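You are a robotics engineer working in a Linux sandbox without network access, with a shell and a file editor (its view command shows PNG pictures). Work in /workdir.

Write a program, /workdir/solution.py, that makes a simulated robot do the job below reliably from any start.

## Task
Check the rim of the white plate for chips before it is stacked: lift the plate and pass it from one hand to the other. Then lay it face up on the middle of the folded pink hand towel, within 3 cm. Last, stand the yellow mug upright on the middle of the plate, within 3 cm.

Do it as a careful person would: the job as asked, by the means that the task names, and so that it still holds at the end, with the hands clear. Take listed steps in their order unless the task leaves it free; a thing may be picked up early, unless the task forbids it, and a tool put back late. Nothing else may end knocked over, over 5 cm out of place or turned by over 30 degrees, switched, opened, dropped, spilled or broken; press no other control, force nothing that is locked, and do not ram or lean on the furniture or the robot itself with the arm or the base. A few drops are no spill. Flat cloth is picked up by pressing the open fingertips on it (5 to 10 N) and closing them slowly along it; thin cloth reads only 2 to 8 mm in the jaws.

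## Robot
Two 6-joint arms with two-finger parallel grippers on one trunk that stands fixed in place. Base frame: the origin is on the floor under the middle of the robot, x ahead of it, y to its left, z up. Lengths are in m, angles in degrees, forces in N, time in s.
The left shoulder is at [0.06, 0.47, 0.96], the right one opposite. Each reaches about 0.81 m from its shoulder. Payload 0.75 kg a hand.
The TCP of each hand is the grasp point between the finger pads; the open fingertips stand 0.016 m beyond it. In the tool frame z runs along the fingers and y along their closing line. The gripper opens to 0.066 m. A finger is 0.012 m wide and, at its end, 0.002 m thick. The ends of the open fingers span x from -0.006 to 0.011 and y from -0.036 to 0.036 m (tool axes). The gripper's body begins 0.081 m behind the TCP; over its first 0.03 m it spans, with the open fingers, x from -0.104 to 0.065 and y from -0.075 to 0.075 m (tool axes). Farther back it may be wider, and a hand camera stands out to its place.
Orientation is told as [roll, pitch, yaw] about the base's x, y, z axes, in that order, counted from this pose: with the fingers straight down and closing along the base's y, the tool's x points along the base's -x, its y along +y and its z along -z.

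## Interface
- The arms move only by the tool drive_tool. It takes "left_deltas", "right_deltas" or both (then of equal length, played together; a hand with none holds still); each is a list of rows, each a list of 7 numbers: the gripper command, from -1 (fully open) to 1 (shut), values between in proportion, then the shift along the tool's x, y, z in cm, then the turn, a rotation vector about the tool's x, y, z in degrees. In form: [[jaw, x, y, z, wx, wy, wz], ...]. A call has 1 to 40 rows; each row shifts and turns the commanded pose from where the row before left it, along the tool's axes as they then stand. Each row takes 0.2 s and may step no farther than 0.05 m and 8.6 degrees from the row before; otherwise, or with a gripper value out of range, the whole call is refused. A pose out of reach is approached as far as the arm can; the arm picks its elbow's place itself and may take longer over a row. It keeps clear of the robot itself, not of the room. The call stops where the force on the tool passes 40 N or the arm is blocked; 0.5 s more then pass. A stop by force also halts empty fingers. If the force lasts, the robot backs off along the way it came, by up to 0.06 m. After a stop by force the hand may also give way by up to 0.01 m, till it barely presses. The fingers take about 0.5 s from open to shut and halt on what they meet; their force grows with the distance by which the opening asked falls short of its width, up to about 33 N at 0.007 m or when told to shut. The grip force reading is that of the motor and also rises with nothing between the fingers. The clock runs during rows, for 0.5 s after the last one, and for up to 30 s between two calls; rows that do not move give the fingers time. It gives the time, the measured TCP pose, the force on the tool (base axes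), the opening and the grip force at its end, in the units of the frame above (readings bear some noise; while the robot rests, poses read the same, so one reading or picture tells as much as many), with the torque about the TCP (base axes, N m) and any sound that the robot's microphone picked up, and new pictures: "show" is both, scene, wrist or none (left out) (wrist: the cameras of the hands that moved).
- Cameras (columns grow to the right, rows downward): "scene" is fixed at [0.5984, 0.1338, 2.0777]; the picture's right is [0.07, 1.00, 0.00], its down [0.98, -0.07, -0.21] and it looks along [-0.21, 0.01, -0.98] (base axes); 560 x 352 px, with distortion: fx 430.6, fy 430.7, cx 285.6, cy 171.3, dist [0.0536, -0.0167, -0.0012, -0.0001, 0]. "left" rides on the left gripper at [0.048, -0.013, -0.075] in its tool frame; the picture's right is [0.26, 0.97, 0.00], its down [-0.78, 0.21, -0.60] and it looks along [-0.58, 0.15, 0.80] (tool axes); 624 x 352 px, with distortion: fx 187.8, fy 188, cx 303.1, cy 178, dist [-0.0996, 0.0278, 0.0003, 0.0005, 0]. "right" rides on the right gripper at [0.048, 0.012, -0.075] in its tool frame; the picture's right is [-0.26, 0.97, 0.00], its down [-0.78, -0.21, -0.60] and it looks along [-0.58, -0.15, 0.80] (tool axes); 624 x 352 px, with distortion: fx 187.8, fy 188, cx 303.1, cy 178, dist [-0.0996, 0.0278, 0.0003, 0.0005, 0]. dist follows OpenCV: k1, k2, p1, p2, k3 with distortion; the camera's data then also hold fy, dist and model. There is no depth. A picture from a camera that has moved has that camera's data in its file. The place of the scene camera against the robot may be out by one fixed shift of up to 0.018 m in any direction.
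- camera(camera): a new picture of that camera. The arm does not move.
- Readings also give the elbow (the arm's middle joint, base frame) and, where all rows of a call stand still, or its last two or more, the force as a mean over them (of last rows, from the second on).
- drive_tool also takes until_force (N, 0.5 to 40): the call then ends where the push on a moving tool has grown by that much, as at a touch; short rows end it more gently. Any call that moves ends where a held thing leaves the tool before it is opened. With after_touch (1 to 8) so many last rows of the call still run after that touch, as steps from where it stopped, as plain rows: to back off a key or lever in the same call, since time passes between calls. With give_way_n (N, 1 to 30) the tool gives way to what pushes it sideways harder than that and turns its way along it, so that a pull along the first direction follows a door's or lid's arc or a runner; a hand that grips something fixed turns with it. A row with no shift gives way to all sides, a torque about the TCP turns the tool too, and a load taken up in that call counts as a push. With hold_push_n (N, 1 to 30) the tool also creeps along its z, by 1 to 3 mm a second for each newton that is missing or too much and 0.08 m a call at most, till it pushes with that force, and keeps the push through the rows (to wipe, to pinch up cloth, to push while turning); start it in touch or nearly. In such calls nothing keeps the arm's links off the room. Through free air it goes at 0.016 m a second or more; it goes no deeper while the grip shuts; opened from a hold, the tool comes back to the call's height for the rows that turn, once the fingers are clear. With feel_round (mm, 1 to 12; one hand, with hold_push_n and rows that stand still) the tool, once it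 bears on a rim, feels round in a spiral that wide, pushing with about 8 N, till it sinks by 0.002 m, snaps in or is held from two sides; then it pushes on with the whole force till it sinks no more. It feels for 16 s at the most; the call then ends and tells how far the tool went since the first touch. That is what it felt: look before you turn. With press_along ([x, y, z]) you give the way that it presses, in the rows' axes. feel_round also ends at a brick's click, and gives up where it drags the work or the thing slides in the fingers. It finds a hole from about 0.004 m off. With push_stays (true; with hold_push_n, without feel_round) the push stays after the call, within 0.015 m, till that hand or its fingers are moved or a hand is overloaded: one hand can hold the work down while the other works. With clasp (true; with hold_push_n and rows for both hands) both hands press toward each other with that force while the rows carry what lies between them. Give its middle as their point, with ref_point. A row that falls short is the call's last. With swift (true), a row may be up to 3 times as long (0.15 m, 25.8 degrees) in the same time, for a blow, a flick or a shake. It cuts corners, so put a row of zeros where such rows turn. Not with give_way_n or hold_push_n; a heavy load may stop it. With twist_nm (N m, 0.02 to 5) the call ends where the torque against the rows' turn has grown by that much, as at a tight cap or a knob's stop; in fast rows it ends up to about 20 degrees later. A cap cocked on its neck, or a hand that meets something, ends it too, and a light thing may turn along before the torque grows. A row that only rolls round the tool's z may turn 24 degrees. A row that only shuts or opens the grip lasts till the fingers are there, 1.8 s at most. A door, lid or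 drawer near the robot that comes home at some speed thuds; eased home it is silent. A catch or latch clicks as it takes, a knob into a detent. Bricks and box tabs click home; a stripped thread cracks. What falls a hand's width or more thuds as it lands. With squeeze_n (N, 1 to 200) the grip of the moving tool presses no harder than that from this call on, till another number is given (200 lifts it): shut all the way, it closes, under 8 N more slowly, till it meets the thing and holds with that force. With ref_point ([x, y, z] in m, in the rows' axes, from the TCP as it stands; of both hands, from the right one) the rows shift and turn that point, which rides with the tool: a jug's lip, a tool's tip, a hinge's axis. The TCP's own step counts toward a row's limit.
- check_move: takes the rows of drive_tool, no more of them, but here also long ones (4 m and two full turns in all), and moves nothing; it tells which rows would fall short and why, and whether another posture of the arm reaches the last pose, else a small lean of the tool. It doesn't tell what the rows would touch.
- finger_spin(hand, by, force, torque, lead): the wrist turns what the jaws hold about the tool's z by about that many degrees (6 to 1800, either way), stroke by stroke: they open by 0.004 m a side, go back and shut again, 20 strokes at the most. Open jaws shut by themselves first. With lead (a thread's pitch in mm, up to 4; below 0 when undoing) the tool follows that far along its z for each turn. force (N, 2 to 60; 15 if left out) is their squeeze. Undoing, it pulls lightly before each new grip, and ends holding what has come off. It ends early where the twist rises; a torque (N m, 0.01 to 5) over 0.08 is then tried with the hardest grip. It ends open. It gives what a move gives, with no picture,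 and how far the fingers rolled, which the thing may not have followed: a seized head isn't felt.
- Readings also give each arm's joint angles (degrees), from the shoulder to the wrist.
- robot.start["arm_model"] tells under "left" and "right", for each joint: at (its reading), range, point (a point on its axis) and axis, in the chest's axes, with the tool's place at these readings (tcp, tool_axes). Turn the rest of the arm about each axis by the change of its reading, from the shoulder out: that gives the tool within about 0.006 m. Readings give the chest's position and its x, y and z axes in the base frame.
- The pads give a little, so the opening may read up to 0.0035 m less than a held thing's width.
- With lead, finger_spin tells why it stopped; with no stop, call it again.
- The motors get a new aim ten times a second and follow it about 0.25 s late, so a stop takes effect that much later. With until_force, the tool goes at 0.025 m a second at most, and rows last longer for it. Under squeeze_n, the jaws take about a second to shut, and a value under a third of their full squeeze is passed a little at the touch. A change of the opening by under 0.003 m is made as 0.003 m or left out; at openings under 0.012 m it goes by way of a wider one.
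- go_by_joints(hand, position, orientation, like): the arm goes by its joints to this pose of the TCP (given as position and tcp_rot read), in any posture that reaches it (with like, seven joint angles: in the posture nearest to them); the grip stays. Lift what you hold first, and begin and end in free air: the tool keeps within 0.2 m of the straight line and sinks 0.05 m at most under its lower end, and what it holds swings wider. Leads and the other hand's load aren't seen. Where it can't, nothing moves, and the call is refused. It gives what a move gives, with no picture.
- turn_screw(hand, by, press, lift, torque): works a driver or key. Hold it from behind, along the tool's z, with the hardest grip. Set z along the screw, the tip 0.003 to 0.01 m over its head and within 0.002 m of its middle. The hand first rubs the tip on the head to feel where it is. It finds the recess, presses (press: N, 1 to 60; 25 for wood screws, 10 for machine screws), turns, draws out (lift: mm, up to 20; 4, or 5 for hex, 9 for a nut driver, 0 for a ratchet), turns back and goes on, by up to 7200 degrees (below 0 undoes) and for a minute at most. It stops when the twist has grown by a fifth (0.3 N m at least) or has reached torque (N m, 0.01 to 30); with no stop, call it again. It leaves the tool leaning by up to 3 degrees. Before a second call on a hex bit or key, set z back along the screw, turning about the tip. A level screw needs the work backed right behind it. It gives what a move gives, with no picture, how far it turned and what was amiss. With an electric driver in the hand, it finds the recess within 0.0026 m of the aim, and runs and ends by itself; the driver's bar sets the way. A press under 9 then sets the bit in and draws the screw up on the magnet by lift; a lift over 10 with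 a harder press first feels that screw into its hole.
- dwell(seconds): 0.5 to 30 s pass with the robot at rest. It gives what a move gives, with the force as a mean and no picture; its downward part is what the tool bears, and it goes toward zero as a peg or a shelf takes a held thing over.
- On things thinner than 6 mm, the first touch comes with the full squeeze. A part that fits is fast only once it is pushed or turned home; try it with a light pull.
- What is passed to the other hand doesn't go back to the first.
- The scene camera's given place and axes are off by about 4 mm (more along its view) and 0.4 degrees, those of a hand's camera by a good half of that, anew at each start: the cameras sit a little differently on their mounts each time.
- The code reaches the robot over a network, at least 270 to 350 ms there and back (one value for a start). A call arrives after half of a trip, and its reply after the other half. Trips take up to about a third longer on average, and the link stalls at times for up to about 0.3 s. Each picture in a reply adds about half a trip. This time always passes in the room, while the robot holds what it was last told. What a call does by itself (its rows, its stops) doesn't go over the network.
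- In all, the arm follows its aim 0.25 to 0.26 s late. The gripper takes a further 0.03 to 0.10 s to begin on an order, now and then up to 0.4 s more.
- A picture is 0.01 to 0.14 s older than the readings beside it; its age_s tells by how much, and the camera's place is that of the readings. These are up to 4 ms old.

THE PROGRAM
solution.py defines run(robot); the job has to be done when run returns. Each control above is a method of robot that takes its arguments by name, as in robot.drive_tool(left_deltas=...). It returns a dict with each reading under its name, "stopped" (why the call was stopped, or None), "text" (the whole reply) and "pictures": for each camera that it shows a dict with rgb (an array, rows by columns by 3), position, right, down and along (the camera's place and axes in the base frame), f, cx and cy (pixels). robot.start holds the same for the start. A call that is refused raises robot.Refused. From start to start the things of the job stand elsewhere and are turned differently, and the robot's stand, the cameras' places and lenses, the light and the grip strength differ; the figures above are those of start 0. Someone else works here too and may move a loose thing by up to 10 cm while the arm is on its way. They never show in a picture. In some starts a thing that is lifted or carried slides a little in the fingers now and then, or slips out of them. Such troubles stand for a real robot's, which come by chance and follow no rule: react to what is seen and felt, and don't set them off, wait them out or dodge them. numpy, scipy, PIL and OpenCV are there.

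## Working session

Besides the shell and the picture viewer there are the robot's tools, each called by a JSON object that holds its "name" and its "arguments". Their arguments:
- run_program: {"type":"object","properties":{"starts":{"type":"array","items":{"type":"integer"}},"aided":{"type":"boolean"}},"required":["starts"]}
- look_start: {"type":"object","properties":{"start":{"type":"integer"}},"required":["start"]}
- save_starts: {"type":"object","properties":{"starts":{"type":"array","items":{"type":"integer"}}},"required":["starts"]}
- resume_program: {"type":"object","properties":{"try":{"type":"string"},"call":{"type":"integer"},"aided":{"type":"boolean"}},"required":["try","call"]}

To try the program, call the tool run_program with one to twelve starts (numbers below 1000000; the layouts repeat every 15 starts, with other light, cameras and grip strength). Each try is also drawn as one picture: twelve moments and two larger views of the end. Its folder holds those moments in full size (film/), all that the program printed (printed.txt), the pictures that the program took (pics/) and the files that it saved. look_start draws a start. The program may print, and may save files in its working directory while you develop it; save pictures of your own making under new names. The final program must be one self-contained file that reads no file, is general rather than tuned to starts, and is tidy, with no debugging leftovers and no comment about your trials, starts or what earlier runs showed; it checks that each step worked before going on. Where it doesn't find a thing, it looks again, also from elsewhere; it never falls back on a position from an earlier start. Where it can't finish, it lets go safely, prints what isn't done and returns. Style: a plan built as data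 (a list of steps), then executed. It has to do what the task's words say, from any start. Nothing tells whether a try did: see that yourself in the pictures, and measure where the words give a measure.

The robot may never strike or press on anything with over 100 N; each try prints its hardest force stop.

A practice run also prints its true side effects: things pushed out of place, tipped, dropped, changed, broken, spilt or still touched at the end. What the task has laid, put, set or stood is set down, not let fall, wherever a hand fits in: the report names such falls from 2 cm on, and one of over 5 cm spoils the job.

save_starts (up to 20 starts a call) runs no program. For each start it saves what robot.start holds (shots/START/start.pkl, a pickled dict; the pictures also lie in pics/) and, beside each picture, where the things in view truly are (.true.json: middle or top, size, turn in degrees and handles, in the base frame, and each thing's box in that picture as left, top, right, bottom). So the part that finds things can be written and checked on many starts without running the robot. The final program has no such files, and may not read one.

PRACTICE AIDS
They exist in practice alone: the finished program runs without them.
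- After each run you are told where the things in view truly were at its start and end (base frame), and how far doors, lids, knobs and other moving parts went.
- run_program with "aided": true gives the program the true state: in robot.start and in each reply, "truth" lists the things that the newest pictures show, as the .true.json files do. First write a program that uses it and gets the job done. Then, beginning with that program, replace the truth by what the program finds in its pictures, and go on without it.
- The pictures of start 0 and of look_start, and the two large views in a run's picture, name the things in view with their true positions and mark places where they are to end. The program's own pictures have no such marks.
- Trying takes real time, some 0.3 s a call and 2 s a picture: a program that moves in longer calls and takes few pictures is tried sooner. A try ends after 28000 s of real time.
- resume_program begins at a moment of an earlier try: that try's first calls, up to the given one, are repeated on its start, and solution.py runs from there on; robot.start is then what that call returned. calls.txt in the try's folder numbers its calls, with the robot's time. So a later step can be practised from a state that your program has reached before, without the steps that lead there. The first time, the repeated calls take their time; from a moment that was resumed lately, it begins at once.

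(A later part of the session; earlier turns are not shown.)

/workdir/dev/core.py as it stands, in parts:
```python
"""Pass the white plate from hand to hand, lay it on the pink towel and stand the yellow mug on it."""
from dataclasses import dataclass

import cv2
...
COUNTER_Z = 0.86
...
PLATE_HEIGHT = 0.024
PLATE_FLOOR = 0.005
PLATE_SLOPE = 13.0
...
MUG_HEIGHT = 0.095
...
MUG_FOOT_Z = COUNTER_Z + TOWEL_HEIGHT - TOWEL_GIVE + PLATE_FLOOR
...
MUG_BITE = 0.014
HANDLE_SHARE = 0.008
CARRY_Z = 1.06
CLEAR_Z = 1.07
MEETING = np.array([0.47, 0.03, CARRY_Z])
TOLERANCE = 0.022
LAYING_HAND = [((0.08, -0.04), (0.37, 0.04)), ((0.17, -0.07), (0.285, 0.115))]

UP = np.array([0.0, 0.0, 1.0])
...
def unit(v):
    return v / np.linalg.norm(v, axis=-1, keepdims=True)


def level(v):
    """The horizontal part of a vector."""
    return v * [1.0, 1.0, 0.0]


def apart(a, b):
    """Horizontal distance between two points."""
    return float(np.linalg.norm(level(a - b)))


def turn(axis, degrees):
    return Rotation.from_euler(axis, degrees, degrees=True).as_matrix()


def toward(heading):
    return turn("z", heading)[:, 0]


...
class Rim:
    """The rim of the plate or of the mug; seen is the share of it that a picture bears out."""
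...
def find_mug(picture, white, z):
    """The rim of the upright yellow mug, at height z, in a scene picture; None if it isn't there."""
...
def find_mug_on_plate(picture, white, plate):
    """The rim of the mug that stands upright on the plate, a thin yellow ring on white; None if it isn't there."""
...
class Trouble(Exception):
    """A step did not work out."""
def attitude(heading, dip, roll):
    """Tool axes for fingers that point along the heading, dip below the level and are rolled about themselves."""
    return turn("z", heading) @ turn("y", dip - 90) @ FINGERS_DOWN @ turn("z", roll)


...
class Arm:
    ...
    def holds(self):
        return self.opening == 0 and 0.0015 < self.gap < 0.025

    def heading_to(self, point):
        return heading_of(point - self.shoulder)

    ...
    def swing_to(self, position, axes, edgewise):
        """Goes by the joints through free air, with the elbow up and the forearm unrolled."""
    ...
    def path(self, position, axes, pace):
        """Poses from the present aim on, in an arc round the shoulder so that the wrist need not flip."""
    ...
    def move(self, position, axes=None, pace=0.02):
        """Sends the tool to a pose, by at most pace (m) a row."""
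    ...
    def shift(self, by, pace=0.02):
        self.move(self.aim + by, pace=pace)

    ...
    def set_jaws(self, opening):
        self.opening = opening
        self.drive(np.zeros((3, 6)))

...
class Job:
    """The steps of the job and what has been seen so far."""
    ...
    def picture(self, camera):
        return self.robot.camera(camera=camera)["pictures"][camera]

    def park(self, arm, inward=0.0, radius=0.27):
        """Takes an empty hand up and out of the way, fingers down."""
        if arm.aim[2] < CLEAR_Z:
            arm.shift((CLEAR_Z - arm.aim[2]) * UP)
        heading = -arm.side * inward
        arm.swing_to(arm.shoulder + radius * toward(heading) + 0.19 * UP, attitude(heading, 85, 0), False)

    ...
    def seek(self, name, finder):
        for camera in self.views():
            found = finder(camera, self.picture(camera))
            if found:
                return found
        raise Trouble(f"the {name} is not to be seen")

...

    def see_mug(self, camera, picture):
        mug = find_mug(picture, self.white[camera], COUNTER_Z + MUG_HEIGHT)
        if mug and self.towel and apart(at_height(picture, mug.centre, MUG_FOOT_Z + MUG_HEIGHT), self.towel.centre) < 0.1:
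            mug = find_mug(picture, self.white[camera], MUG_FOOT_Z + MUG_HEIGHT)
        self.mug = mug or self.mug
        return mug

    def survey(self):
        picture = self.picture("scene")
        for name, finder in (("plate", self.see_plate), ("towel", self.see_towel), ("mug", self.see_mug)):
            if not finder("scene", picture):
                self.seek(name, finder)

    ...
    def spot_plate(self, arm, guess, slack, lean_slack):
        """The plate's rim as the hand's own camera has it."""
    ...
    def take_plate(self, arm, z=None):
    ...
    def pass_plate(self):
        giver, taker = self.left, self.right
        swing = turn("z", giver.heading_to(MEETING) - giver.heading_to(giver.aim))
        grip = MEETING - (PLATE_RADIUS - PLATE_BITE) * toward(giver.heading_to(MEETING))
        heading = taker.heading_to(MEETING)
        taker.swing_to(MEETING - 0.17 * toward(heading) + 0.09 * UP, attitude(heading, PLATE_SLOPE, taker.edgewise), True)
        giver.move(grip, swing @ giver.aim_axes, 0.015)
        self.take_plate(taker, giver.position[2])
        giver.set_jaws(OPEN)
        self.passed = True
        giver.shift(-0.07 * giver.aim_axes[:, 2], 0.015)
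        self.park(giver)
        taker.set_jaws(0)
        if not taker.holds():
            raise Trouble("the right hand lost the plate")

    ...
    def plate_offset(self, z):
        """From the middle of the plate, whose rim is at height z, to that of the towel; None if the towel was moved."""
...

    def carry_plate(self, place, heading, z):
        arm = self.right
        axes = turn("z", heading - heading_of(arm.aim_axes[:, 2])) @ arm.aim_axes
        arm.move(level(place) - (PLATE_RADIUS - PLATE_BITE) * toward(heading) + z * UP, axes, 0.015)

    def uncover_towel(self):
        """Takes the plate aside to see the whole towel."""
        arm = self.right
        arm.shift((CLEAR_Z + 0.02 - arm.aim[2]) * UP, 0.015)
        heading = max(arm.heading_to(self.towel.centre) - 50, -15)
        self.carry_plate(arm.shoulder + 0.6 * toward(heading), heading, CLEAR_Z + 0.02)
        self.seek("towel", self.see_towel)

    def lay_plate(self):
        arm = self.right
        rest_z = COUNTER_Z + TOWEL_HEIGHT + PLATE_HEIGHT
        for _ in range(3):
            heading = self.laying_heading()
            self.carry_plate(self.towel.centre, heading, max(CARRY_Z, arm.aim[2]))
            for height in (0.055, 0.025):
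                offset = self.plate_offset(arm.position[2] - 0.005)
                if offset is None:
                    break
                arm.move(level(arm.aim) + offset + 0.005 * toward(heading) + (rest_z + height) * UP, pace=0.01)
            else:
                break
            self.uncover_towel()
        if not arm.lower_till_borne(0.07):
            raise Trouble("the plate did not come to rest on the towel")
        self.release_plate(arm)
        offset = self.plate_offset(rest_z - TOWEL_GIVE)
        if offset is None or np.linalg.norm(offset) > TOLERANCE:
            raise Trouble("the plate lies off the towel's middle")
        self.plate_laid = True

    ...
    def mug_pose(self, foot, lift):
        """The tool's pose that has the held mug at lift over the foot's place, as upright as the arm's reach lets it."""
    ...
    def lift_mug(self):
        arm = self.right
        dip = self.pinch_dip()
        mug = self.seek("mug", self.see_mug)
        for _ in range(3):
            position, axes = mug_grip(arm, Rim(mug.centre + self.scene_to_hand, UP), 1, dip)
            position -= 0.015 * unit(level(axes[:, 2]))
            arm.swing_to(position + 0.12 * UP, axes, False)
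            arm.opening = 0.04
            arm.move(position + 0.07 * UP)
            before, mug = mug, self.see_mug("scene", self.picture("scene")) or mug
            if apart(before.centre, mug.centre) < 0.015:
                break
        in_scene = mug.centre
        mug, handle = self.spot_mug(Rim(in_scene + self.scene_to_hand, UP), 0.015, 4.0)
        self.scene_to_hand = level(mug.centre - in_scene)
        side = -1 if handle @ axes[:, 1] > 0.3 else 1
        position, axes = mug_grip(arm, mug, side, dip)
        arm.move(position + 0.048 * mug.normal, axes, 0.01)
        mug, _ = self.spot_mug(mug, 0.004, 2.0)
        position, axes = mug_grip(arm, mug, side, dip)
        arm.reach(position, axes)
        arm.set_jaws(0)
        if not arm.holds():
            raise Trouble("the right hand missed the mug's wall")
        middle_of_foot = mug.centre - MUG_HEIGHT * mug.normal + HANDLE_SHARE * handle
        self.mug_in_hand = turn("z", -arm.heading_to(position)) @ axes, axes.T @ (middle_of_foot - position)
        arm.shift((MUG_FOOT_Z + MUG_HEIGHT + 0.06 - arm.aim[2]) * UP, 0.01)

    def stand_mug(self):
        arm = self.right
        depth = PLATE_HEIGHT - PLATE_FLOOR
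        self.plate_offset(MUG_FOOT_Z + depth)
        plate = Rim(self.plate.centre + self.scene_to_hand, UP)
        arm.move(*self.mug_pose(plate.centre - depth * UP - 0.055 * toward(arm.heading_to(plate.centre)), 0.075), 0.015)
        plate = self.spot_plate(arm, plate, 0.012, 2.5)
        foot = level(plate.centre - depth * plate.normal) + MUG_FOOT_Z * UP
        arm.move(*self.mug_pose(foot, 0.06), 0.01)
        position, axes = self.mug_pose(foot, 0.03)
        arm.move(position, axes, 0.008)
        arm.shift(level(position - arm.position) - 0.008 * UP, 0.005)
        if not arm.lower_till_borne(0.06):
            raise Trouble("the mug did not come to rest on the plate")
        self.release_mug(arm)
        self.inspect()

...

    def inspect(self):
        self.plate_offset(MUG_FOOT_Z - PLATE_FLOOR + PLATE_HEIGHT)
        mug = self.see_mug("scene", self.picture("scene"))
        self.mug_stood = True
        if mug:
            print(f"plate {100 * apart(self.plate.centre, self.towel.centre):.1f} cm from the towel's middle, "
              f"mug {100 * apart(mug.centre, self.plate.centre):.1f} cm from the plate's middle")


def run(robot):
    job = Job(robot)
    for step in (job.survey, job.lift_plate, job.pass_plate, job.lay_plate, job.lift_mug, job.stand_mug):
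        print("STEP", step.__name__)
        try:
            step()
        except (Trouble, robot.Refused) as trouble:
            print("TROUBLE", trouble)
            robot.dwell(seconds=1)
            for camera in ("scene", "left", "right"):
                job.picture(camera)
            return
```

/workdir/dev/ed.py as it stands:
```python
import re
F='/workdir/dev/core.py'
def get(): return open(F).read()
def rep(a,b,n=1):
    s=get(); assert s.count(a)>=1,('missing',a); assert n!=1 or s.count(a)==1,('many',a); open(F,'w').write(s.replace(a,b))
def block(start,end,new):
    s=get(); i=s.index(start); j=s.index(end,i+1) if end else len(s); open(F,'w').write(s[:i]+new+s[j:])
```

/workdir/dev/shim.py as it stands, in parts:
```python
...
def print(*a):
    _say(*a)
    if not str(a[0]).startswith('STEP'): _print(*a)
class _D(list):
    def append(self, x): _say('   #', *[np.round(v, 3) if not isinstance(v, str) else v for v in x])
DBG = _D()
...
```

```bash
cd /workdir/dev; cp core.py core_v2.py; cat > /tmp/e4.py <<'EOF'
import sys; sys.path.insert(0,'/workdir/dev')
from ed import *
rep("from dataclasses import dataclass\n","from collections import Counter\nfrom dataclasses import dataclass\nfrom typing import Callable\n")
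rep("MEETING = np.array([0.47, 0.03, CARRY_Z])\n","")
rep("TOLERANCE = 0.022\n","TOLERANCE = 0.024\nTRIES = 5\n")
block("        swing = turn(\"z\", giver.heading_to(MEETING)","        self.take_plate(taker",'''        heading = taker.heading_to(self.towel.centre)
        radius = np.clip(apart(self.towel.centre, taker.shoulder), 0.6, 0.68)
        meeting = level(taker.shoulder) + radius * toward(heading) + CARRY_Z * UP
        taker.swing_to(meeting - 0.17 * toward(heading) + 0.09 * UP, attitude(heading, PLATE_SLOPE, taker.edgewise), True)
        self.carry_plate(giver, meeting, giver.heading_to(meeting), CARRY_Z)
''')
rep('''    def carry_plate(self, place, heading, z):
        arm = self.right
''','''    def carry_plate(self, arm, place, heading, z):
''')
rep("self.carry_plate(arm.shoulder","self.carry_plate(arm, arm.shoulder")
rep("self.carry_plate(self.towel.centre","self.carry_plate(arm, self.towel.centre")
block("    def see_mug","    def survey",'''    def see_mug(self, camera, picture):
        mug = find_mug_on_plate(picture, self.white[camera], self.plate) if self.plate_laid else None
        mug = mug or find_mug(picture, self.white[camera], COUNTER_Z + MUG_HEIGHT)
        self.mug = mug or self.mug
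        return mug

''')
rep('''        arm.shift((MUG_FOOT_Z + MUG_HEIGHT + 0.06 - arm.aim[2]) * UP, 0.01)
''','''        arm.shift(0.055 * UP, 0.01)
''')
block("    def stand_mug","        plate = self.spot_plate(arm, plate, 0.012",'''    def stand_mug(self):
        arm = self.right
        depth = PLATE_HEIGHT - PLATE_FLOOR
        plate = Rim(level(self.plate.centre + self.scene_to_hand) + (MUG_FOOT_Z + depth) * UP, UP)
        way = level(plate.centre - arm.aim - arm.aim_axes @ self.mug_in_hand[1])
        if np.linalg.norm(way) > BESIDE_TOWEL:
            arm.shift(way - BESIDE_TOWEL * unit(way))
        position, axes = self.mug_pose(plate.centre - depth * UP - 0.055 * toward(arm.heading_to(plate.centre)), 0.075)
        arm.shift((position[2] - arm.aim[2]) * UP, 0.015)
        arm.move(position, axes, 0.015)
''')
rep("HANDLE_SHARE = 0.008\n","HANDLE_SHARE = 0.009\nBESIDE_TOWEL = 0.22\n")
block("    def inspect",None,'''    def inspect(self):
        self.seek("plate", self.see_plate)
        offset = self.plate_offset(MUG_FOOT_Z - PLATE_FLOOR + PLATE_HEIGHT)
        mug = self.seek("mug", self.see_mug)
        print(f"plate {100 * apart(self.plate.centre, self.towel.centre):.1f} cm from the towel's middle, "
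              f"mug {100 * apart(mug.centre, self.plate.centre):.1f} cm from the plate's middle")
        if apart(mug.centre, self.plate.centre) > TOLERANCE:
            raise Trouble("the mug stands off the plate's middle")
        self.mug_stood = True

    # After trouble

    def draw_back(self):
        """Takes each empty hand clear of the things."""
        for arm in (self.left, self.right):
            arm.set_jaws(arm.opening)
            if not arm.holds() and arm.aim[2] < CLEAR_Z + 0.02:
                arm.set_jaws(arm.opening or 0.02)
                arm.shift(-0.05 * arm.aim_axes[:, 2], 0.01)
                self.park(arm)


@dataclass(frozen=True)
class Step:
    name: str
    act: Callable[[Job], None]
    done: Callable[[Job], bool]


PLAN = [
    Step("find the plate, the towel and the mug", Job.survey, lambda job: job.plate and job.towel and job.mug),
    Step("lift the plate", Job.lift_plate, lambda job: job.passed or job.left.holds()),
    Step("pass the plate to the other hand", Job.pass_plate, lambda job: job.passed),
    Step("take the plate up again", Job.give_up, lambda job: job.plate_laid or job.right.holds()),
    Step("lay the plate on the towel", Job.lay_plate, lambda job: job.plate_laid),
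    Step("lift the mug", Job.lift_mug, lambda job: job.mug_stood or job.right.holds()),
    Step("stand the mug on the plate", Job.stand_mug, lambda job: job.mug_stood),
]


def run(robot):
    """Carries out the first step of the plan that isn't done, till all are."""
    job, tries = Job(robot), Counter()
    while step := next((step for step in PLAN if not step.done(job)), None):
        tries[step] += 1
        if tries[step] > TRIES:
            print("Not done:", "; ".join(rest.name for rest in PLAN[PLAN.index(step):]))
            return
        DBG.append(("STEP", step.name))
        try:
            step.act(job)
        except (Trouble, robot.Refused) as trouble:
            print(f"{step.name}: {trouble}")
            job.draw_back()
            if 'not to be seen' in str(trouble): return
    print("Done.")
''')
rep('''    # After trouble
''','''    # After trouble

    def give_up(self):
        self.picture("scene")
        raise Trouble("not to be seen")
''')
EOF
python /tmp/e4.py; cat core.py shim.py > ../solution.py && python -c "import sys; sys.path.insert(0,'..'); import solution"
```

```text
(no output)
```

{"name": "run_program", "arguments": {"starts": [15,16,17,18,19,20,21,22,23,24,25,26], "aided": true}}

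```text
start 15: the program ran to its end; ended at 122 s after 87 calls; force stops 0; side effects: none; picture: runs/010_start15/film.png
truly, at the start (base frame, m): plate middle [0.56, 0.27, 0.967], turned -90.0 degrees; folded hand towel middle [0.476, 0.07, 0.888], turned -174.0 degrees; mug middle [0.462, -0.3, 0.908], turned -90.0 degrees; grey thread drawer middle [0.07, -0.734, 1.187], slid to 0.0 (shut 0.0, open 0.117); thimbles drawer middle [0.07, -0.734, 1.103], slid to 0.0 (shut 0.0, open 0.117); white buttons drawer middle [0.07, -0.734, 1.271], slid to 0.0 (shut 0.0, open 0.117); mug middle [0.52, 0.531, 0.908], turned -90.0 degrees; pink thread drawer middle [-0.03, -0.734, 1.187], slid to 0.0 (shut 0.0, open 0.117); chalk drawer middle [-0.03, -0.734, 1.103], slid to 0.0 (shut 0.0, open 0.117); black buttons drawer middle [-0.03, -0.734, 1.271], slid to 0.0 (shut 0.0, open 0.117); toggles drawer middle [-0.03, -0.734, 1.019], slid to 0.0 (shut 0.0, open 0.117)
truly, at the end (base frame, m): plate middle [0.474, 0.074, 0.917], turned -115.0 degrees; folded hand towel middle [0.476, 0.07, 0.883], turned -174.0 degrees; mug middle [0.474, 0.065, 0.958], turned -60.0 degrees; mug middle [0.52, 0.531, 0.908], turned -90.0 degrees; thimbles drawer middle [0.07, -0.734, 1.103], slid to 0.0 (shut 0.0, open 0.117); grey thread drawer middle [0.07, -0.734, 1.187], slid to 0.0 (shut 0.0, open 0.117); mug middle [0.56, 0.251, 0.908], turned -90.0 degrees; curtain rings drawer middle [0.07, -0.734, 1.019], slid to 0.0 (shut 0.0, open 0.117); white buttons drawer middle [0.07, -0.734, 1.271], slid to 0.0 (shut 0.0, open 0.117)
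truly, parts that move: grey thread drawer slides from 0 (shut) to 117 (open) mm: 0 at the start, 0 to 0 on the way, 0 at the end; thimbles drawer slides from 0 (shut) to 117 (open) mm: 0 at the start, 0 to 0 on the way, 0 at the end; white buttons drawer slides from 0 (shut) to 117 (open) mm: 0 at the start, 0 to 0 on the way, 0 at the end; pink thread drawer slides from 0 (shut) to 117 (open) mm: 0 at the start, 0 to 0 on the way, 0 at the end; chalk drawer slides from 0 (shut) to 117 (open) mm: 0 at the start, 0 to 0 on the way, 0 at the end; black buttons drawer slides from 0 (shut) to 117 (open) mm: 0 at the start, 0 to 0 on the way, 0 at the end; toggles drawer slides from 0 (shut) to 117 (open) mm: 0 at the start, 0 to 0 on the way, 0 at the end; left bench drawer slides from 0 (shut) to 328 (open) mm: 0 at the start, 0 to 0 on the way, 0 at the end
plate 0.5 cm from the towel's middle, mug 1.4 cm from the plate's middle
Done.

start 16: the program ran to its end; ended at 123 s after 79 calls; force stops 0; side effects: none; picture: runs/010_start16/film.png
truly, at the start (base frame, m): plate middle [0.56, 0.27, 0.967], turned -90.0 degrees; folded hand towel middle [0.48, 0.055, 0.888], turned 168.0 degrees; mug middle [0.479, -0.273, 0.908], turned -90.0 degrees; mug middle [0.52, 0.531, 0.908], turned -90.0 degrees
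truly, at the end (base frame, m): plate middle [0.484, 0.058, 0.917], turned -115.0 degrees; folded hand towel middle [0.48, 0.055, 0.883], turned 168.0 degrees; mug middle [0.479, 0.051, 0.958], turned -56.0 degrees; mug middle [0.52, 0.531, 0.908], turned -90.0 degrees; mug middle [0.56, 0.251, 0.908], turned -90.0 degrees
truly, parts that move: left bench drawer slides from 0 (shut) to 328 (open) mm: 0 at the start, 0 to 0 on the way, 0 at the end; battery tester contact arm turns from 0 (shut) to 95 (open) degrees: 95 at the start, 95 to 95 on the way, 95 at the end; battery tester test button slides from 0 (shut) to 2 (open) mm: -0 at the start, -0 to -0 on the way, -0 at the end; middle bench drawer slides from 0 (shut) to 328 (open) mm: 0 at the start, 0 to 0 on the way, 0 at the end
plate 0.9 cm from the towel's middle, mug 1.6 cm from the plate's middle
Done.

start 17: the program ran to its end; ended at 124 s after 85 calls; force stops 0; side effects: none; picture: runs/010_start17/film.png
truly, at the start (base frame, m): plate middle [0.46, 0.27, 0.967], turned -90.0 degrees; folded hand towel middle [0.456, -0.045, 0.888], turned 82.0 degrees; mug middle [0.319, -0.337, 0.908], turned -90.0 degrees; mug middle [0.46, 0.251, 0.908], turned -90.0 degrees; rechargeable battery middle [0.613, -0.106, 0.871], turned 17.0 degrees; rechargeable battery middle [0.608, -0.19, 0.871], turned -174.0 degrees
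truly, at the end (base frame, m): plate middle [0.45, -0.034, 0.916], turned -133.0 degrees; folded hand towel middle [0.456, -0.045, 0.882], turned 82.0 degrees; mug middle [0.446, -0.034, 0.957], turned -81.0 degrees; mug middle [0.42, 0.531, 0.908], turned -90.0 degrees; mug middle [0.46, 0.251, 0.908], turned -90.0 degrees; stud press lever middle [0.654, -0.67, 1.127], turned to -0.0 degrees (shut 0.0, open 28.0); press stud middle [0.59, -0.458, 0.866], turned -90.0 degrees; press stud middle [0.59, -0.522, 0.866], turned -90.0 degrees; press stud middle [0.597, -0.49, 0.866], turned -90.0 degrees; rolled socks middle [0.586, -0.32, 0.883]; press stud middle [0.612, -0.514, 0.866], turned -90.0 degrees; stud tray middle [0.62, -0.49, 0.866], turned -90.0 degrees; press stud middle [0.626, -0.479, 0.866], turned -90.0 degrees; press stud middle [0.626, -0.497, 0.866], turned -90.0 degrees; press stud middle [0.628, -0.53, 0.866], turned -90.0 degrees; press stud middle [0.64, -0.443, 0.866], turned -90.0 degrees
truly, parts that move: left bench drawer slides from 0 (shut) to 328 (open) mm: 0 at the start, 0 to 0 on the way, 0 at the end; battery tester contact arm turns from 0 (shut) to 95 (open) degrees: 95 at the start, 95 to 95 on the way, 95 at the end; battery tester test button slides from 0 (shut) to 2 (open) mm: -0 at the start, -0 to -0 on the way, -0 at the end; middle bench drawer slides from 0 (shut) to 328 (open) mm: 0 at the start, 0 to 0 on the way, 0 at the end; right bench drawer slides from 0 (shut) to 328 (open) mm: 0 at the start, 0 to 0 on the way, 0 at the end; stud press lever turns from 0 (shut) to 28 (open) degrees: -0 at the start, -0 to -0 on the way, -0 at the end
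plate 1.0 cm from the towel's middle, mug 1.7 cm from the plate's middle
Done.

start 18: the program ran to its end; ended at 140 s after 99 calls; force stops 0; side effects: none; picture: runs/010_start18/film.png
truly, at the start (base frame, m): plate middle [0.51, 0.32, 0.967], turned -90.0 degrees; folded hand towel middle [0.455, 0.055, 0.888], turned -172.0 degrees; mug middle [0.492, -0.306, 0.908], turned -90.0 degrees; mug middle [0.51, 0.301, 0.908], turned -90.0 degrees
truly, at the end (base frame, m): plate middle [0.457, 0.056, 0.917], turned -120.0 degrees; folded hand towel middle [0.455, 0.055, 0.883], turned -172.0 degrees; mug middle [0.444, 0.052, 0.958], turned -50.0 degrees; mug middle [0.47, 0.581, 0.908], turned -90.0 degrees; mug middle [0.51, 0.301, 0.908], turned -90.0 degrees; stud press lever middle [0.704, -0.62, 1.127], turned to -0.0 degrees (shut 0.0, open 28.0); press stud middle [0.64, -0.472, 0.866], turned -90.0 degrees; press stud middle [0.64, -0.408, 0.866], turned -90.0 degrees; press stud middle [0.647, -0.44, 0.866], turned -90.0 degrees; press stud middle [0.662, -0.464, 0.866], turned -90.0 degrees; stud tray middle [0.67, -0.44, 0.866], turned -90.0 degrees; press stud middle [0.676, -0.447, 0.866], turned -90.0 degrees; press stud middle [0.677, -0.48, 0.866], turned -90.0 degrees; press stud middle [0.676, -0.429, 0.866], turned -90.0 degrees; rolled socks middle [0.635, -0.27, 0.883]
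truly, parts that move: left bench drawer slides from 0 (shut) to 328 (open) mm: 0 at the start, 0 to 0 on the way, 0 at the end; battery tester contact arm turns from 0 (shut) to 95 (open) degrees: 95 at the start, 95 to 95 on the way, 95 at the end; middle bench drawer slides from 0 (shut) to 328 (open) mm: 0 at the start, 0 to 0 on the way, 0 at the end; battery tester test button slides from 0 (shut) to 2 (open) mm: -0 at the start, -0 to -0 on the way, -0 at the end; stud press lever turns from 0 (shut) to 28 (open) degrees: -0 at the start, -0 to -0 on the way, -0 at the end
plate 0.5 cm from the towel's middle, mug 2.8 cm from the plate's middle
stand the mug on the plate: the mug stands off the plate's middle
lift the mug: it found no way there; nothing moved
lift the mug: it found no way there; nothing moved
lift the mug: it found no way there; nothing moved
lift the mug: it found no way there; nothing moved
Not done: lift the mug; stand the mug on the plate

start 19: the program ran to its end; ended at 134 s after 90 calls; force stops 0; side effects: none; picture: runs/010_start19/film.png
truly, at the start (base frame, m): plate middle [0.46, 0.22, 0.967], turned -90.0 degrees; folded hand towel middle [0.396, -0.128, 0.888], turned 84.0 degrees; mug middle [0.51, -0.53, 0.908], turned -90.0 degrees; mug middle [0.46, 0.201, 0.908], turned -90.0 degrees; rechargeable battery middle [0.608, -0.24, 0.871], turned -174.0 degrees; rechargeable battery middle [0.613, -0.156, 0.871], turned 17.0 degrees; rolled socks middle [0.585, -0.37, 0.883]; rechargeable battery middle [0.626, -0.198, 0.871], turned -76.0 degrees
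truly, at the end (base frame, m): plate middle [0.391, -0.122, 0.917], turned -105.0 degrees; folded hand towel middle [0.396, -0.128, 0.883], turned 84.0 degrees; mug middle [0.398, -0.128, 0.958], turned -47.0 degrees; mug middle [0.42, 0.481, 0.908], turned -90.0 degrees; rolled socks middle [0.585, -0.37, 0.883]; mug middle [0.46, 0.201, 0.908], turned -90.0 degrees; press stud middle [0.59, -0.508, 0.866], turned -90.0 degrees; press stud middle [0.597, -0.54, 0.866], turned -90.0 degrees; press stud middle [0.59, -0.572, 0.866], turned -90.0 degrees; press stud middle [0.612, -0.564, 0.866], turned -90.0 degrees; stud tray middle [0.62, -0.54, 0.866], turned -90.0 degrees; press stud middle [0.626, -0.529, 0.866], turned -90.0 degrees; press stud middle [0.626, -0.547, 0.866], turned -90.0 degrees; press stud middle [0.64, -0.493, 0.866], turned -90.0 degrees; press stud middle [0.627, -0.58, 0.866], turned -90.0 degrees; press stud middle [0.649, -0.512, 0.866], turned -90.0 degrees
truly, parts that move: left bench drawer slides from 0 (shut) to 328 (open) mm: 0 at the start, 0 to 0 on the way, 0 at the end; battery tester contact arm turns from 0 (shut) to 95 (open) degrees: 95 at the start, 95 to 95 on the way, 95 at the end; battery tester test button slides from 0 (shut) to 2 (open) mm: -0 at the start, -0 to -0 on the way, -0 at the end; middle bench drawer slides from 0 (shut) to 328 (open) mm: 0 at the start, 0 to 0 on the way, 0 at the end
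plate 0.4 cm from the towel's middle, mug 1.0 cm from the plate's middle
Done.

start 20: the program ran to its end; ended at 127 s after 86 calls; force stops 0; side effects: none; picture: runs/010_start20/film.png
truly, at the start (base frame, m): plate middle [0.51, 0.27, 0.967], turned -90.0 degrees; folded hand towel middle [0.478, -0.077, 0.888], turned 121.0 degrees; mug middle [0.38, -0.408, 0.908], turned -90.0 degrees; mug middle [0.47, 0.531, 0.908], turned -90.0 degrees
truly, at the end (base frame, m): plate middle [0.482, -0.061, 0.917], turned -119.0 degrees; folded hand towel middle [0.478, -0.077, 0.883], turned 121.0 degrees; mug middle [0.484, -0.07, 0.958], turned -59.0 degrees; mug middle [0.47, 0.531, 0.908], turned -90.0 degrees; mug middle [0.51, 0.251, 0.908], turned -90.0 degrees; stud press lever middle [0.704, -0.67, 1.127], turned to -0.0 degrees (shut 0.0, open 28.0); rolled socks middle [0.636, -0.32, 0.883]; curtain rings drawer middle [0.02, -0.734, 1.019], slid to 0.0 (shut 0.0, open 0.117); stud tray middle [0.67, -0.49, 0.866], turned -90.0 degrees
truly, parts that move: left bench drawer slides from 0 (shut) to 328 (open) mm: 0 at the start, 0 to 0 on the way, 0 at the end; battery tester contact arm turns from 0 (shut) to 95 (open) degrees: 95 at the start, 95 to 95 on the way, 95 at the end; battery tester test button slides from 0 (shut) to 2 (open) mm: -0 at the start, -0 to -0 on the way, -0 at the end; middle bench drawer slides from 0 (shut) to 328 (open) mm: 0 at the start, 0 to 0 on the way, 0 at the end; right bench drawer slides from 0 (shut) to 328 (open) mm: 0 at the start, 0 to 0 on the way, 0 at the end; stud press lever turns from 0 (shut) to 28 (open) degrees: -0 at the start, -0 to -0 on the way, -0 at the end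; thimbles drawer slides from 0 (shut) to 117 (open) mm: 0 at the start, 0 to 0 on the way, 0 at the end; curtain rings drawer slides from 0 (shut) to 117 (open) mm: 0 at the start, 0 to 0 on the way, 0 at the end
plate 1.6 cm from the towel's middle, mug 0.5 cm from the plate's middle
Done.

start 21: the program ran to its end; ended at 130 s after 86 calls; force stops 0; side effects: none; picture: runs/010_start21/film.png
truly, at the start (base frame, m): plate middle [0.46, 0.27, 0.967], turned -90.0 degrees; folded hand towel middle [0.39, -0.029, 0.888], turned -110.0 degrees; mug middle [0.51, -0.45, 0.908], turned -90.0 degrees; mug middle [0.46, 0.251, 0.908], turned -90.0 degrees; rechargeable battery middle [0.613, -0.106, 0.871], turned 17.0 degrees
truly, at the end (base frame, m): plate middle [0.393, -0.02, 0.918], turned -115.0 degrees; folded hand towel middle [0.392, -0.026, 0.883], turned -111.0 degrees; mug middle [0.401, -0.03, 0.959], turned -43.0 degrees; mug middle [0.42, 0.531, 0.908], turned -90.0 degrees; mug middle [0.46, 0.251, 0.908], turned -90.0 degrees; stud press lever middle [0.654, -0.67, 1.127], turned to -0.0 degrees (shut 0.0, open 28.0); rolled socks middle [0.585, -0.32, 0.883]; stud tray middle [0.62, -0.49, 0.866], turned -90.0 degrees; left bench drawer middle [0.472, 0.474, 0.721], slid to 0.0 (shut 0.0, open 0.328)
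truly, parts that move: left bench drawer slides from 0 (shut) to 328 (open) mm: 0 at the start, 0 to 0 on the way, 0 at the end; battery tester contact arm turns from 0 (shut) to 95 (open) degrees: 95 at the start, 95 to 95 on the way, 95 at the end; battery tester test button slides from 0 (shut) to 2 (open) mm: -0 at the start, -0 to -0 on the way, -0 at the end; middle bench drawer slides from 0 (shut) to 328 (open) mm: 0 at the start, 0 to 0 on the way, 0 at the end; stud press lever turns from 0 (shut) to 28 (open) degrees: -0 at the start, -0 to -0 on the way, -0 at the end; stud press ram slides from 0 (shut) to 46 (open) mm: -0 at the start, -0 to -0 on the way, -0 at the end
plate 1.0 cm from the towel's middle, mug 0.5 cm from the plate's middle
Done.

start 22: the program ran to its end; ended at 124 s after 87 calls; force stops 0; side effects: none; picture: runs/010_start22/film.png
truly, at the start (base frame, m): plate middle [0.51, 0.27, 0.967], turned -90.0 degrees; folded hand towel middle [0.483, -0.125, 0.888], turned -5.0 degrees; mug middle [0.382, -0.433, 0.908], turned -90.0 degrees; mug middle [0.47, 0.531, 0.908], turned -90.0 degrees
truly, at the end (base frame, m): plate middle [0.486, -0.121, 0.918], turned -121.0 degrees; folded hand towel middle [0.483, -0.125, 0.883], turned -5.0 degrees; mug middle [0.49, -0.128, 0.959], turned -66.0 degrees; mug middle [0.47, 0.531, 0.908], turned -90.0 degrees; mug middle [0.51, 0.251, 0.908], turned -90.0 degrees; press stud middle [0.64, -0.458, 0.866], turned -90.0 degrees; press stud middle [0.64, -0.522, 0.866], turned -90.0 degrees; press stud middle [0.647, -0.49, 0.866], turned -90.0 degrees; stud press lever middle [0.704, -0.67, 1.127], turned to -0.0 degrees (shut 0.0, open 28.0); rolled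 socks middle [0.635, -0.32, 0.883]; stud tray middle [0.67, -0.49, 0.866], turned -90.0 degrees; press stud middle [0.676, -0.479, 0.866], turned -90.0 degrees; press stud middle [0.676, -0.497, 0.866], turned -90.0 degrees; press stud middle [0.677, -0.53, 0.866], turned -90.0 degrees
truly, parts that move: left bench drawer slides from 0 (shut) to 328 (open) mm: 0 at the start, 0 to 0 on the way, 0 at the end; battery tester contact arm turns from 0 (shut) to 95 (open) degrees: 95 at the start, 95 to 95 on the way, 95 at the end; battery tester test button slides from 0 (shut) to 2 (open) mm: -0 at the start, -0 to -0 on the way, -0 at the end; middle bench drawer slides from 0 (shut) to 328 (open) mm: 0 at the start, 0 to 0 on the way, 0 at the end; right bench drawer slides from 0 (shut) to 328 (open) mm: 0 at the start, 0 to 0 on the way, 0 at the end; stud press lever turns from 0 (shut) to 28 (open) degrees: -0 at the start, -0 to -0 on the way, -0 at the end
plate 0.4 cm from the towel's middle, mug 0.9 cm from the plate's middle
Done.

start 23: the program ran to its end; ended at 123 s after 84 calls; force stops 0; side effects: none; picture: runs/010_start23/film.png
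truly, at the start (base frame, m): plate middle [0.51, 0.27, 0.967], turned -90.0 degrees; folded hand towel middle [0.439, -0.129, 0.888], turned 97.0 degrees; mug middle [0.507, -0.383, 0.908], turned -90.0 degrees; mug middle [0.47, 0.531, 0.908], turned -90.0 degrees
truly, at the end (base frame, m): plate middle [0.437, -0.117, 0.917], turned -117.0 degrees; folded hand towel middle [0.446, -0.123, 0.883], turned 98.0 degrees; mug middle [0.444, -0.127, 0.958], turned -67.0 degrees; mug middle [0.47, 0.531, 0.908], turned -90.0 degrees; mug middle [0.51, 0.251, 0.908], turned -90.0 degrees; press stud middle [0.64, -0.458, 0.866], turned -90.0 degrees; press stud middle [0.647, -0.49, 0.866], turned -90.0 degrees; stud press lever middle [0.704, -0.67, 1.127], turned to -0.0 degrees (shut 0.0, open 28.0); rolled socks middle [0.635, -0.32, 0.883]; press stud middle [0.662, -0.514, 0.866], turned -90.0 degrees; stud tray middle [0.67, -0.49, 0.866], turned -90.0 degrees; press stud middle [0.676, -0.479, 0.866], turned -90.0 degrees
truly, parts that move: left bench drawer slides from 0 (shut) to 328 (open) mm: 0 at the start, 0 to 0 on the way, 0 at the end; battery tester contact arm turns from 0 (shut) to 95 (open) degrees: 95 at the start, 95 to 95 on the way, 95 at the end; battery tester test button slides from 0 (shut) to 2 (open) mm: -0 at the start, -0 to -0 on the way, -0 at the end; middle bench drawer slides from 0 (shut) to 328 (open) mm: 0 at the start, 0 to 0 on the way, 0 at the end; stud press lever turns from 0 (shut) to 28 (open) degrees: -0 at the start, -0 to -0 on the way, -0 at the end
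plate 1.0 cm from the towel's middle, mug 0.5 cm from the plate's middle
Done.

start 24: the program ran to its end; ended at 117 s after 78 calls; force stops 0; side effects: none; picture: runs/010_start24/film.png
truly, at the start (base frame, m): plate middle [0.56, 0.32, 0.967], turned -90.0 degrees; folded hand towel middle [0.522, -0.04, 0.888], turned -41.0 degrees; mug middle [0.486, -0.39, 0.908], turned -90.0 degrees; mug middle [0.52, 0.581, 0.908], turned -90.0 degrees
truly, at the end (base frame, m): plate middle [0.518, -0.04, 0.917], turned -121.0 degrees; folded hand towel middle [0.522, -0.04, 0.883], turned -41.0 degrees; mug middle [0.517, -0.053, 0.958], turned -73.0 degrees; mug middle [0.52, 0.581, 0.908], turned -90.0 degrees; felt pad middle [0.552, -0.684, 1.301], turned -101.0 degrees; mug middle [0.56, 0.301, 0.908], turned -90.0 degrees; felt pads drawer middle [0.57, -0.705, 1.311], slid to 0.0 (shut 0.0, open 0.105); tap seals drawer middle [0.57, -0.705, 1.381], slid to 0.0 (shut 0.0, open 0.105); rubber feet drawer middle [0.67, -0.705, 1.311], slid to 0.0 (shut 0.0, open 0.105); stud press lever middle [0.754, -0.62, 1.127], turned to -0.0 degrees (shut 0.0, open 28.0)
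truly, parts that move: left bench drawer slides from 0 (shut) to 328 (open) mm: 0 at the start, 0 to 0 on the way, 0 at the end; battery tester contact arm turns from 0 (shut) to 95 (open) degrees: 95 at the start, 95 to 95 on the way, 95 at the end; middle bench drawer slides from 0 (shut) to 328 (open) mm: 0 at the start, 0 to 0 on the way, 0 at the end; battery tester test button slides from 0 (shut) to 2 (open) mm: -0 at the start, -0 to -0 on the way, -0 at the end; right bench drawer slides from 0 (shut) to 328 (open) mm: 0 at the start, 0 to 0 on the way, 0 at the end; stud press lever turns from 0 (shut) to 28 (open) degrees: -0 at the start, -0 to -0 on the way, -0 at the end; felt pads drawer slides from 0 (shut) to 105 (open) mm: 0 at the start, 0 to 0 on the way, 0 at the end; tap seals drawer slides from 0 (shut) to 105 (open) mm: 0 at the start, 0 to 0 on the way, 0 at the end
plate 0.6 cm from the towel's middle, mug 0.4 cm from the plate's middle
Done.

start 25: the program ran to its end; ended at 124 s after 85 calls; force stops 1, the hardest at 40 N; side effects: none; picture: runs/010_start25/film.png
truly, at the start (base frame, m): plate middle [0.51, 0.27, 0.967], turned -90.0 degrees; folded hand towel middle [0.448, -0.01, 0.888], turned 24.0 degrees; mug middle [0.452, -0.255, 0.908], turned -90.0 degrees; mug middle [0.51, 0.251, 0.908], turned -90.0 degrees
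truly, at the end (base frame, m): plate middle [0.448, -0.004, 0.918], turned -124.0 degrees; folded hand towel middle [0.448, -0.01, 0.883], turned 24.0 degrees; mug middle [0.441, -0.014, 0.958], turned -83.0 degrees; mug middle [0.47, 0.531, 0.908], turned -90.0 degrees; mug middle [0.51, 0.251, 0.908], turned -90.0 degrees; stud press lever middle [0.704, -0.67, 1.127], turned to -0.0 degrees (shut 0.0, open 28.0); rolled socks middle [0.636, -0.32, 0.883]; stud tray middle [0.67, -0.49, 0.866], turned -90.0 degrees
truly, parts that move: left bench drawer slides from 0 (shut) to 328 (open) mm: 0 at the start, 0 to 0 on the way, 0 at the end; battery tester contact arm turns from 0 (shut) to 95 (open) degrees: 95 at the start, 95 to 95 on the way, 95 at the end; battery tester test button slides from 0 (shut) to 2 (open) mm: -0 at the start, -0 to -0 on the way, -0 at the end; middle bench drawer slides from 0 (shut) to 328 (open) mm: 0 at the start, 0 to 0 on the way, 0 at the end; stud press lever turns from 0 (shut) to 28 (open) degrees: -0 at the start, -0 to -0 on the way, -0 at the end
plate 0.5 cm from the towel's middle, mug 1.5 cm from the plate's middle
Done.

start 26: the program ran to its end; ended at 126 s after 87 calls; force stops 0; side effects: none; picture: runs/010_start26/film.png
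truly, at the start (base frame, m): plate middle [0.46, 0.27, 0.967], turned -90.0 degrees; folded hand towel middle [0.42, 0.022, 0.888], turned 79.0 degrees; mug middle [0.329, -0.281, 0.908], turned -90.0 degrees; mug middle [0.46, 0.251, 0.908], turned -90.0 degrees; stud press lever middle [0.654, -0.67, 1.127], turned to -0.0 degrees (shut 0.0, open 28.0); rolled socks middle [0.586, -0.32, 0.883]; stud tray middle [0.62, -0.49, 0.866], turned -90.0 degrees; curtain rings drawer middle [-0.03, -0.734, 1.019], slid to 0.0 (shut 0.0, open 0.117)
truly, at the end (base frame, m): plate middle [0.419, 0.021, 0.919], turned -133.0 degrees; folded hand towel middle [0.42, 0.022, 0.883], turned 79.0 degrees; mug middle [0.416, 0.007, 0.96], turned -82.0 degrees; mug middle [0.42, 0.531, 0.908], turned -90.0 degrees; mug middle [0.46, 0.251, 0.908], turned -90.0 degrees; stud press lever middle [0.654, -0.67, 1.127], turned to -0.0 degrees (shut 0.0, open 28.0); rolled socks middle [0.586, -0.32, 0.883]; stud tray middle [0.62, -0.49, 0.866], turned -90.0 degrees; left bench drawer middle [0.472, 0.474, 0.721], slid to 0.0 (shut 0.0, open 0.328); right bench drawer middle [0.472, -0.539, 0.721], slid to 0.0 (shut 0.0, open 0.328)
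truly, parts that move: stud press lever turns from 0 (shut) to 28 (open) degrees: -0 at the start, -0 to -0 on the way, -0 at the end; curtain rings drawer slides from 0 (shut) to 117 (open) mm: 0 at the start, 0 to 0 on the way, 0 at the end; left bench drawer slides from 0 (shut) to 328 (open) mm: 0 at the start, 0 to 0 on the way, 0 at the end; battery tester contact arm turns from 0 (shut) to 95 (open) degrees: 95 at the start, 95 to 95 on the way, 95 at the end; battery tester test button slides from 0 (shut) to 2 (open) mm: -0 at the start, -0 to -0 on the way, -0 at the end; middle bench drawer slides from 0 (shut) to 328 (open) mm: 0 at the start, 0 to 0 on the way, 0 at the end; right bench drawer slides from 0 (shut) to 328 (open) mm: 0 at the start, 0 to 0 on the way, 0 at the end
plate 0.2 cm from the towel's middle, mug 0.8 cm from the plate's middle
Done.
```

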